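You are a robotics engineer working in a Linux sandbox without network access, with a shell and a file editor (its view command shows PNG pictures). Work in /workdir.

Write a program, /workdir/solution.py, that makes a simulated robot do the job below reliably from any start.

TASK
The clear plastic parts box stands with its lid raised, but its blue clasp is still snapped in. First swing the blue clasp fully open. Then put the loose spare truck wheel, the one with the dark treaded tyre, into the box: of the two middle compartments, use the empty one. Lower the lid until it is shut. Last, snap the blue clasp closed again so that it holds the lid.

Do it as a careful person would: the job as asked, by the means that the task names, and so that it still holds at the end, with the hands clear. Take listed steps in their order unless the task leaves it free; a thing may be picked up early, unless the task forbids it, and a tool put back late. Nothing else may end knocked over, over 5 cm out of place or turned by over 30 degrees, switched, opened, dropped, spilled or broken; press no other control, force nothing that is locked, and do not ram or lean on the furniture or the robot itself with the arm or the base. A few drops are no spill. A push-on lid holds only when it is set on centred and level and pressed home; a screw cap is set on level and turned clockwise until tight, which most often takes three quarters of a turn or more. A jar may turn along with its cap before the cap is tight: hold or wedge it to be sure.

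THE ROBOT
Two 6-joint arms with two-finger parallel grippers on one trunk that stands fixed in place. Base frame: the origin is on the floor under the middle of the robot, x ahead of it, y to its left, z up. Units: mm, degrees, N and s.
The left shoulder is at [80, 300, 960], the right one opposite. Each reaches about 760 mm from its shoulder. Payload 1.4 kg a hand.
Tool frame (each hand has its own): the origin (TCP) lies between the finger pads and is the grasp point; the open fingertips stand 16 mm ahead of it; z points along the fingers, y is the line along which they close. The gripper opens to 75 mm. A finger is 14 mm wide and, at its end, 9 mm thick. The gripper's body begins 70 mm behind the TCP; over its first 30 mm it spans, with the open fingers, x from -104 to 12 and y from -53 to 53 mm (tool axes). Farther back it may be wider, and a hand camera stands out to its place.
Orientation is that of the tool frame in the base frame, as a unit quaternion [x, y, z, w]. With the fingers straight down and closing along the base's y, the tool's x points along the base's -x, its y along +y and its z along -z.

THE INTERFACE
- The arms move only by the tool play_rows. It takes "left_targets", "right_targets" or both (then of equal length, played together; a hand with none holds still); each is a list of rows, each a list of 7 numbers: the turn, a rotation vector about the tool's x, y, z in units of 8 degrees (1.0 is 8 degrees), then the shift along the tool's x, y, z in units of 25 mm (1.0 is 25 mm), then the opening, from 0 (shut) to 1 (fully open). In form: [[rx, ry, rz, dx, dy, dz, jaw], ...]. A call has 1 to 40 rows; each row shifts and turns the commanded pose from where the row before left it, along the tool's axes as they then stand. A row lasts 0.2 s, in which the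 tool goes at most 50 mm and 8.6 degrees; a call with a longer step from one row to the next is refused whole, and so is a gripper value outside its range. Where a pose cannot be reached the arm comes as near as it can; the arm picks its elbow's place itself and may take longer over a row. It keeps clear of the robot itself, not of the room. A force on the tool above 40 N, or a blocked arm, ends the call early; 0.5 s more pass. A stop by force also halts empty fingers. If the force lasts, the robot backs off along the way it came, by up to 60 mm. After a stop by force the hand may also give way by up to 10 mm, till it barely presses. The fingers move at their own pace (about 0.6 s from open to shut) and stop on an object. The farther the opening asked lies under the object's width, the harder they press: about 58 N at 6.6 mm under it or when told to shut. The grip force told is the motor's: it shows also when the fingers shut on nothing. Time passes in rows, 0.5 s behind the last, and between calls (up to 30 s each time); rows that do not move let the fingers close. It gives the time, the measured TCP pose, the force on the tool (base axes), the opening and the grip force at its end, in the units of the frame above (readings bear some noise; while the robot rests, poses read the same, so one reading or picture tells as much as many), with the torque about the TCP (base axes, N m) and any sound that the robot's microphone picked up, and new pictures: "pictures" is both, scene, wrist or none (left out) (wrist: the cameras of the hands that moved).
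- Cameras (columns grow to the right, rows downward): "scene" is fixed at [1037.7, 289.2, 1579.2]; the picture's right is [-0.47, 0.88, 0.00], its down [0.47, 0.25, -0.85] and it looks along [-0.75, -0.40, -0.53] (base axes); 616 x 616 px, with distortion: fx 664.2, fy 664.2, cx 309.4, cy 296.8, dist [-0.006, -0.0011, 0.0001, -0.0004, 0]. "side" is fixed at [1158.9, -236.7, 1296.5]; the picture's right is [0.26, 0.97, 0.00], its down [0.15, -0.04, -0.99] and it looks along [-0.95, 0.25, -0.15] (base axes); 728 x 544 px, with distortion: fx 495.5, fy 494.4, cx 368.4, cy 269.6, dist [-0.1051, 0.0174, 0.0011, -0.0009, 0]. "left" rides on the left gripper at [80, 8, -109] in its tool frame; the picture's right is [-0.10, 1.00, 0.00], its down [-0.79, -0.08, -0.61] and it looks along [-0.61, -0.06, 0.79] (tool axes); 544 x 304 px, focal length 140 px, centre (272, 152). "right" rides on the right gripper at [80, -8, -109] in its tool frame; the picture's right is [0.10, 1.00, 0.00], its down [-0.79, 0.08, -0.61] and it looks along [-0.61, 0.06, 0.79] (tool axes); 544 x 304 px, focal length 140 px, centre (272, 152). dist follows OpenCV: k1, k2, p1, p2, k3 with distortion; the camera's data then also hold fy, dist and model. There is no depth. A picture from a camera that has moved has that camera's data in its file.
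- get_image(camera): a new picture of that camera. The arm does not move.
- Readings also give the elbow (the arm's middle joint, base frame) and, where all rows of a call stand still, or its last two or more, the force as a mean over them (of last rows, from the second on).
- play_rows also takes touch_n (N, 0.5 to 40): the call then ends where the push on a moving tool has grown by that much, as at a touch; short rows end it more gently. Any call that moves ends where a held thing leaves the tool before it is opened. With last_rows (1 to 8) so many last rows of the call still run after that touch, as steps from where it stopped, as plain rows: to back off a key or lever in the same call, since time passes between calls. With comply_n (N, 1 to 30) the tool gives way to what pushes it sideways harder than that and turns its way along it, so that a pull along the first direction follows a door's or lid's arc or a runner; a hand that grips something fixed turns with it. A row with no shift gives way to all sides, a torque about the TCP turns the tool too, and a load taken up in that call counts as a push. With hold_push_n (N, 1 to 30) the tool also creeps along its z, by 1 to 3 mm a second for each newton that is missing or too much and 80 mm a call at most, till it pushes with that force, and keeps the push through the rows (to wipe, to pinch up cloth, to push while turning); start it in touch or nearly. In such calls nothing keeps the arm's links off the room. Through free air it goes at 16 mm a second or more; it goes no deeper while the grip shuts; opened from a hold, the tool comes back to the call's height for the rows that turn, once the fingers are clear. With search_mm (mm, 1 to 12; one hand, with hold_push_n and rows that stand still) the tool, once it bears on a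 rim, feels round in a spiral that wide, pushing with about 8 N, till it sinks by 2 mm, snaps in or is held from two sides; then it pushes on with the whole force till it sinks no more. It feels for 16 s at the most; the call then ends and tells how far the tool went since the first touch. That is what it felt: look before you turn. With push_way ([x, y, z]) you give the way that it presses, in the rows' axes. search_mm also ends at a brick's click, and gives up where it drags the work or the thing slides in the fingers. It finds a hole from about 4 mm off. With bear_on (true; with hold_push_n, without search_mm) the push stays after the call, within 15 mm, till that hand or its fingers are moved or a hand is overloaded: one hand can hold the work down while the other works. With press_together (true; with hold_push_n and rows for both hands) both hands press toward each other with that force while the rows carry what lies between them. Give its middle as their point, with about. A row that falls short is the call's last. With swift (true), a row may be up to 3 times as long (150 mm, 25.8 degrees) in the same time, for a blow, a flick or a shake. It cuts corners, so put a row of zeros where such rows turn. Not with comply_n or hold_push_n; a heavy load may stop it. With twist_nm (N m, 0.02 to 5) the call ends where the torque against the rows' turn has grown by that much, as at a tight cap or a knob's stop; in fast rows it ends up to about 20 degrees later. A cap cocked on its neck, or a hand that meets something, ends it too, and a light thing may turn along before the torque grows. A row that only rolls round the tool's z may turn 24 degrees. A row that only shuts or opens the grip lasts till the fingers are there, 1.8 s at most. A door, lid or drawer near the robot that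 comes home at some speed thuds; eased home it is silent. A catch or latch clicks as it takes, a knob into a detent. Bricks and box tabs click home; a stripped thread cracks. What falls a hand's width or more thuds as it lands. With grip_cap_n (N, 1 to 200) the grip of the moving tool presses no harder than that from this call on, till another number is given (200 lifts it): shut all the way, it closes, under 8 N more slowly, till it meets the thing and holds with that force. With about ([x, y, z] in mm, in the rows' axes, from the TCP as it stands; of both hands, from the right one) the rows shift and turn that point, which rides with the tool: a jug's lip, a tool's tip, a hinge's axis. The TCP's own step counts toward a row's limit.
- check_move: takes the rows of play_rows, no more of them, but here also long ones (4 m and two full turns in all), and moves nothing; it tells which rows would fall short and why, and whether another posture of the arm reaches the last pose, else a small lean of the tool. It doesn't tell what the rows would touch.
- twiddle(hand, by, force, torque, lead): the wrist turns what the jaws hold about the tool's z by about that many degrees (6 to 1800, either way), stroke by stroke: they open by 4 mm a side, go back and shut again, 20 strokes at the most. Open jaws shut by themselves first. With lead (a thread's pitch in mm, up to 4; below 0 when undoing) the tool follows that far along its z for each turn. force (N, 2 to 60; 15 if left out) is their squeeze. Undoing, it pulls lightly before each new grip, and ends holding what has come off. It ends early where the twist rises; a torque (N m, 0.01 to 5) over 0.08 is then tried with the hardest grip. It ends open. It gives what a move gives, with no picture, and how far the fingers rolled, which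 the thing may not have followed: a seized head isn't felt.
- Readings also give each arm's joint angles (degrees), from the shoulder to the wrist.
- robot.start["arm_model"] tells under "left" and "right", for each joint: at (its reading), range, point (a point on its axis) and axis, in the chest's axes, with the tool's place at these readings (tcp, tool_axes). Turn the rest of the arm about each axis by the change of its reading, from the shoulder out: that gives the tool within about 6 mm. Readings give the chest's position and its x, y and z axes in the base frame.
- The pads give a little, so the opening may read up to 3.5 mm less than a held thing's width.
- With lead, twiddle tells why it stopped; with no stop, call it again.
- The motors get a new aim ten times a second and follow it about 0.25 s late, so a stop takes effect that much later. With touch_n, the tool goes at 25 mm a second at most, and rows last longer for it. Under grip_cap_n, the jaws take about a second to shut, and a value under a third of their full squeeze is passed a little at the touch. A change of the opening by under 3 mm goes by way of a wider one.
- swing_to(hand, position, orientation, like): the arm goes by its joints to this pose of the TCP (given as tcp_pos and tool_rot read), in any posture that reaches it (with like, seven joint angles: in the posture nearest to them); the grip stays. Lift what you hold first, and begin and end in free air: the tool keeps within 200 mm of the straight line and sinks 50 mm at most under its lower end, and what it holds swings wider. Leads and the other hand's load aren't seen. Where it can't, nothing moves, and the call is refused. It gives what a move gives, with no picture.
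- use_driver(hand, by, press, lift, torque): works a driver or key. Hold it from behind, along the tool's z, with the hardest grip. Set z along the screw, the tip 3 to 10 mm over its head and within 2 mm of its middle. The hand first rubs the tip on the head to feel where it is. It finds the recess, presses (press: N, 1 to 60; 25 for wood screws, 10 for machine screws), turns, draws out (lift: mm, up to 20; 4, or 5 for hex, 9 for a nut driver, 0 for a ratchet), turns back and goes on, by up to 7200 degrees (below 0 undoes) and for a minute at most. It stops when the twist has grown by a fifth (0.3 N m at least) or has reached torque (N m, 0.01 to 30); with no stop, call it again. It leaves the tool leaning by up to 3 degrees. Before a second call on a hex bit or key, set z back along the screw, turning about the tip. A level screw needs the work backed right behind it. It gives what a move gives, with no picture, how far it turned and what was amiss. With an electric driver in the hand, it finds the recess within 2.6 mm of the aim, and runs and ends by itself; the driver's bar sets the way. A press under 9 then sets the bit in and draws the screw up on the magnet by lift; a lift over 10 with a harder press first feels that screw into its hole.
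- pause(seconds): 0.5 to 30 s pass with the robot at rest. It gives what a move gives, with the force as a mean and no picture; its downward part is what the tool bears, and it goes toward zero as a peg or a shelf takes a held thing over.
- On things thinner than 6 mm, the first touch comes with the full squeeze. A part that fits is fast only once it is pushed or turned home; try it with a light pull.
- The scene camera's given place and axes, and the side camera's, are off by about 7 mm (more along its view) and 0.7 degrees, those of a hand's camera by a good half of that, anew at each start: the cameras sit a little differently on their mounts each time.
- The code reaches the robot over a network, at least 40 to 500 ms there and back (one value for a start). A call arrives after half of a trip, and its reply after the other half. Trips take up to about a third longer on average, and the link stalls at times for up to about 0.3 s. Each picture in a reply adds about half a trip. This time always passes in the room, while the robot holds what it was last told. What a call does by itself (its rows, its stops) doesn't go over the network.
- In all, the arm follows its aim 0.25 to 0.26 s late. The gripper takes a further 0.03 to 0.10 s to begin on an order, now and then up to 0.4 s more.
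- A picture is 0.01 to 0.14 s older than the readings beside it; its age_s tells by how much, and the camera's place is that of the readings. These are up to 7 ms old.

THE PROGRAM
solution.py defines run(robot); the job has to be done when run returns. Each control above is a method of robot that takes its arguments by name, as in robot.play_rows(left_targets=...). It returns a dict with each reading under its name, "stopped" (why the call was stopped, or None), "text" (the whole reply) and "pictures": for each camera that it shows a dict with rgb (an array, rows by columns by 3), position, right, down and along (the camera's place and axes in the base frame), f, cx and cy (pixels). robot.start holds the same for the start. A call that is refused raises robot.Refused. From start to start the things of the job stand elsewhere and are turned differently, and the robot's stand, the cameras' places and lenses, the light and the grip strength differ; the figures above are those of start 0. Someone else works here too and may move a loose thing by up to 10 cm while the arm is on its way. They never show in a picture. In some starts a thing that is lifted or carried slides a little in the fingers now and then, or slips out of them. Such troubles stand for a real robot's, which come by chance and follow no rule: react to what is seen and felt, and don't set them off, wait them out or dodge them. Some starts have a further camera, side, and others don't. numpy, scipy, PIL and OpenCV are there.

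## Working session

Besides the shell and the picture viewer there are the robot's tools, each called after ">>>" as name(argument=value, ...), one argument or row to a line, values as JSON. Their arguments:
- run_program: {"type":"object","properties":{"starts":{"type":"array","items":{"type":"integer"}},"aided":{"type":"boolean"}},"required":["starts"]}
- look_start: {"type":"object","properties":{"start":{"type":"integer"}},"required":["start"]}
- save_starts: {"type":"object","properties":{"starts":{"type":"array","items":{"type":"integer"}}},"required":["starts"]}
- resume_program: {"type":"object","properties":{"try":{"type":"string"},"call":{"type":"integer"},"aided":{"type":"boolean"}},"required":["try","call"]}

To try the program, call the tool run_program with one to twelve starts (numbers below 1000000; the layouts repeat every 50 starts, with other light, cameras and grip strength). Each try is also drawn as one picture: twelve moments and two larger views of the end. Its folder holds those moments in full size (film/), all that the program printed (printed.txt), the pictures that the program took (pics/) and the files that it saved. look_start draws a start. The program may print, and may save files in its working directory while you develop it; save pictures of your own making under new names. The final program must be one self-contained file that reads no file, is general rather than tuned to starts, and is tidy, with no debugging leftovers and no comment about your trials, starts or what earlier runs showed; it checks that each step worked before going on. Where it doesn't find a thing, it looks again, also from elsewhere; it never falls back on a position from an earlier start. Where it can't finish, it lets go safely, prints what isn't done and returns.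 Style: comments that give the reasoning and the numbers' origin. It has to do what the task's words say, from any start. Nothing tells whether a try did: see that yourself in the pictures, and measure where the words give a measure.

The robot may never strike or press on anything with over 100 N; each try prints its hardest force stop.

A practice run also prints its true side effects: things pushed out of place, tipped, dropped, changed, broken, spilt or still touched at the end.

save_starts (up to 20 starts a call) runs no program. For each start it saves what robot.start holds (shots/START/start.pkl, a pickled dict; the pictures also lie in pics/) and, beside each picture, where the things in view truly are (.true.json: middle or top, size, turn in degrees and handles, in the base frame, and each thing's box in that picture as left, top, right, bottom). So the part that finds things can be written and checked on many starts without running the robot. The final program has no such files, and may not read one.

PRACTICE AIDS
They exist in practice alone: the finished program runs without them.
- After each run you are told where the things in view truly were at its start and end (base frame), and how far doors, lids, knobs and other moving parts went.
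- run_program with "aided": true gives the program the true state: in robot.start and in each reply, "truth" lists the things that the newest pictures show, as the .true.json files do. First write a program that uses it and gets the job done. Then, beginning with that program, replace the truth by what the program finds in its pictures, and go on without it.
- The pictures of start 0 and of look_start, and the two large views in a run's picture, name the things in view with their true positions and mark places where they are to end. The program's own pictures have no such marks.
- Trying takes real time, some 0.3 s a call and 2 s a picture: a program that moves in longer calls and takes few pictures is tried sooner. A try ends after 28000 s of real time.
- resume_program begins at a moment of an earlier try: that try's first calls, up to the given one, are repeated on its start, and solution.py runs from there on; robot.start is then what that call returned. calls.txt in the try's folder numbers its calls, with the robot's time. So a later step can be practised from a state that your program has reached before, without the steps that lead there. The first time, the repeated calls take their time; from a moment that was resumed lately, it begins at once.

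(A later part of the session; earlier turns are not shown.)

```bash
cd /workdir && cmp solution.py dev/final_c.py && echo same && wc -l solution.py && ls runs | tail -15 && python -c "import ast;ast.parse(open('solution.py').read());print('ok')" && grep -nE "open\(|np\.load|pickle|imwrite|truth|start[ _]?[0-9]|trial" solution.py | head
```

```text
same
1586 solution.py
039_start5212
039_start8243
039_start9226
040_start351004
040_start352010
040_start353016
040_start354018
040_start355020
040_start356024
040_start357028
040_start358035
040_start359039
040_start360059
040_start361067
040_start362095
ok
```

```bash
cd /workdir && ls runs/040_start360059 && cat runs/040_start360059/printed.txt | tail -40
```

```text
calls.txt
film
film.png
pics
printed.txt
solution.py
Done.
```

View /workdir/runs/040_start360059/film.png

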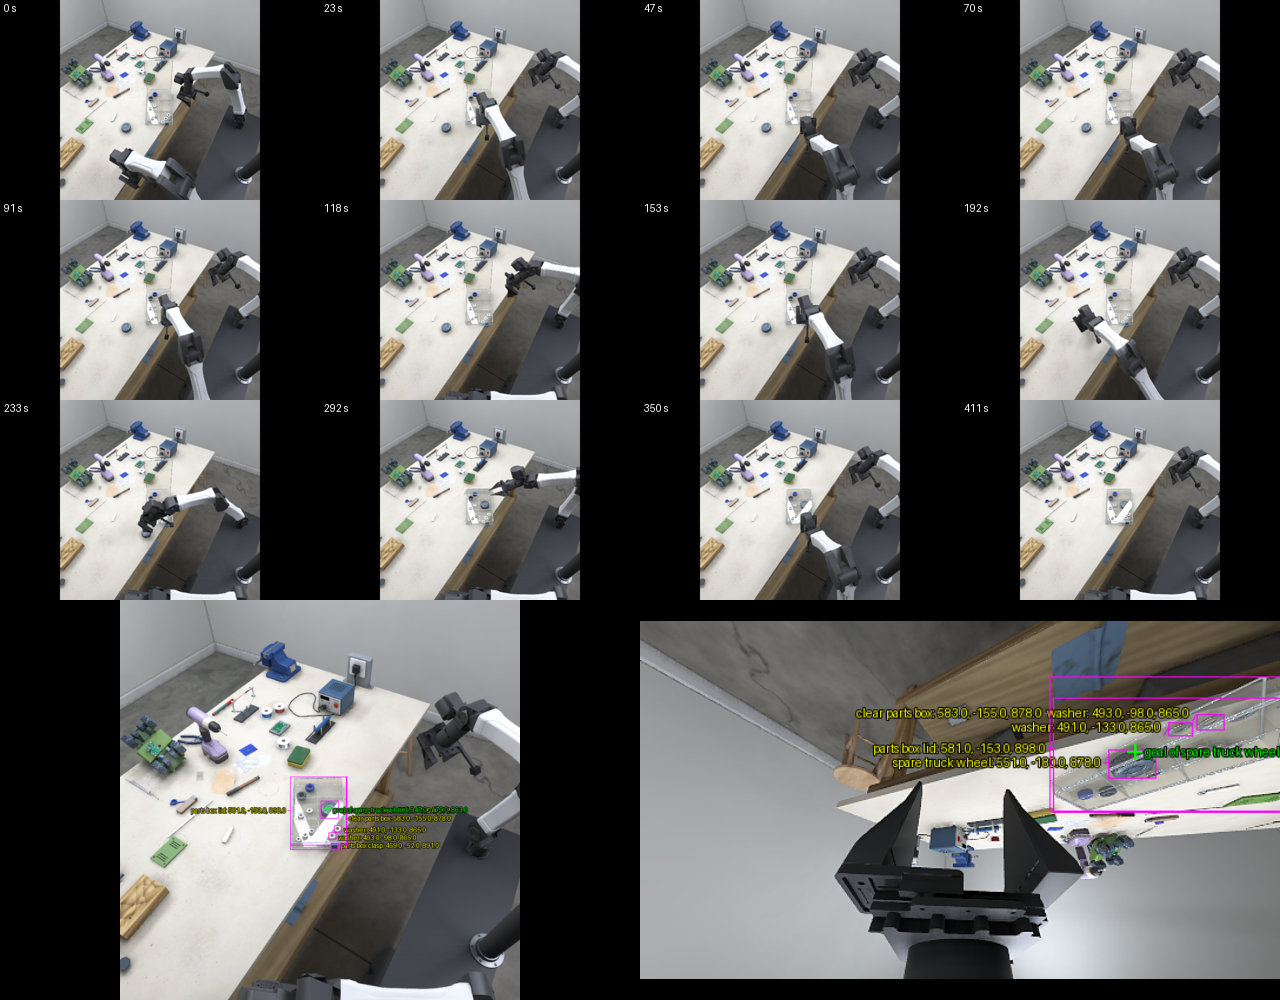

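```bash
cd /workdir && for d in runs/040_*; do echo "$d: $(cmp $d/solution.py solution.py && echo same) $(cat $d/printed.txt | tr '\n' ' ')"; done; sed -n 1,60p solution.py
```

```text
runs/040_start351004: same Done. 
runs/040_start352010: same Done. 
runs/040_start353016: same Done. 
runs/040_start354018: same Done. 
runs/040_start355020: same Done. 
runs/040_start356024: same Done. 
runs/040_start357028: same Done. 
runs/040_start358035: same Done. 
runs/040_start359039: same Done. 
runs/040_start360059: same Done. 
runs/040_start361067: same Done. 
runs/040_start362095: same Done. 
"""Open the parts box's clasp, stow the spare wheel, lower the lid, snap the clasp shut.

Units are mm and degrees. Poses are 4x4 matrices.

Box frame: origin on the bench under the middle of the box, u along the box
from the hinge to the clasp, v across it toward the clasp's side, z up.

The arms' readings are several mm and degrees off, more than a 22 mm clasp
allows. So each hand finds its own true pose by fitting the box's wireframe
in its camera, and every fine move is a correction of what that fit shows.
"""
from contextlib import suppress

import cv2
import numpy as np
from scipy.ndimage import map_coordinates
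from scipy.optimize import least_squares
from scipy.spatial.transform import Rotation

# The box is 285 x 180 x 36 mm. These are the middle lines of its 2.4 mm rims.
RIM_U, RIM_V, RIM_Z, FOOT_Z = 141.3, 88.8, 35.0, 1.1
DIVIDER_U, DIVIDER_Z = 47.5, 34.3
FLOOR_Z = 3.5
HINGE = np.array([-144.0, 0.0, 37.0])
LID_LENGTH = 286.5
# Below the first angle the lid's edges are one with the rims; below the second it falls shut by itself.
LID_AJAR, LID_UP, LID_STOP = 2.5, 60.0, 105.0
# The two middle compartments: their middles on the floor, and their inner size.
COMPARTMENTS = np.array([(0, 44.4, FLOOR_Z), (0, -44.4, FLOOR_Z)])
COMPARTMENT_SIZE = np.array([92.6, 86.4])
# The clasp is 22 mm wide and swings out by 70 degrees. Its parts, as ranges of
# u and z about its pivot when it is shut: the plate, the hook and the foot.
PIVOT = np.array([146.7, 50.0, 22.0])
CLASP_WIDTH, CLASP_OPEN = 22.0, 70.0
CLASP_PARTS = [((5.8, 8.8), (-3, 22)), ((1.8, 8.8), (19, 22)), ((-2, 8.8), (-3, 3))]
# The wheel is 61 mm across and 27 mm thick.
WHEEL_RADIUS, WHEEL_HALF = 30.5, 13.5

rng = np.random.default_rng(0)


class Failed(Exception):
    """A step could not be brought about."""


# ---------------------------------------------------------------- geometry

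def pose(position=(0, 0, 0), rotation=np.eye(3)):
    T = np.eye(4)
    T[:3, :3], T[:3, 3] = rotation, position
    return T


def turn(axis, degrees):
    return Rotation.from_euler(axis, degrees, degrees=True).as_matrix()


def inv(T):
    return pose(-T[:3, :3].T @ T[:3, 3], T[:3, :3].T)
```

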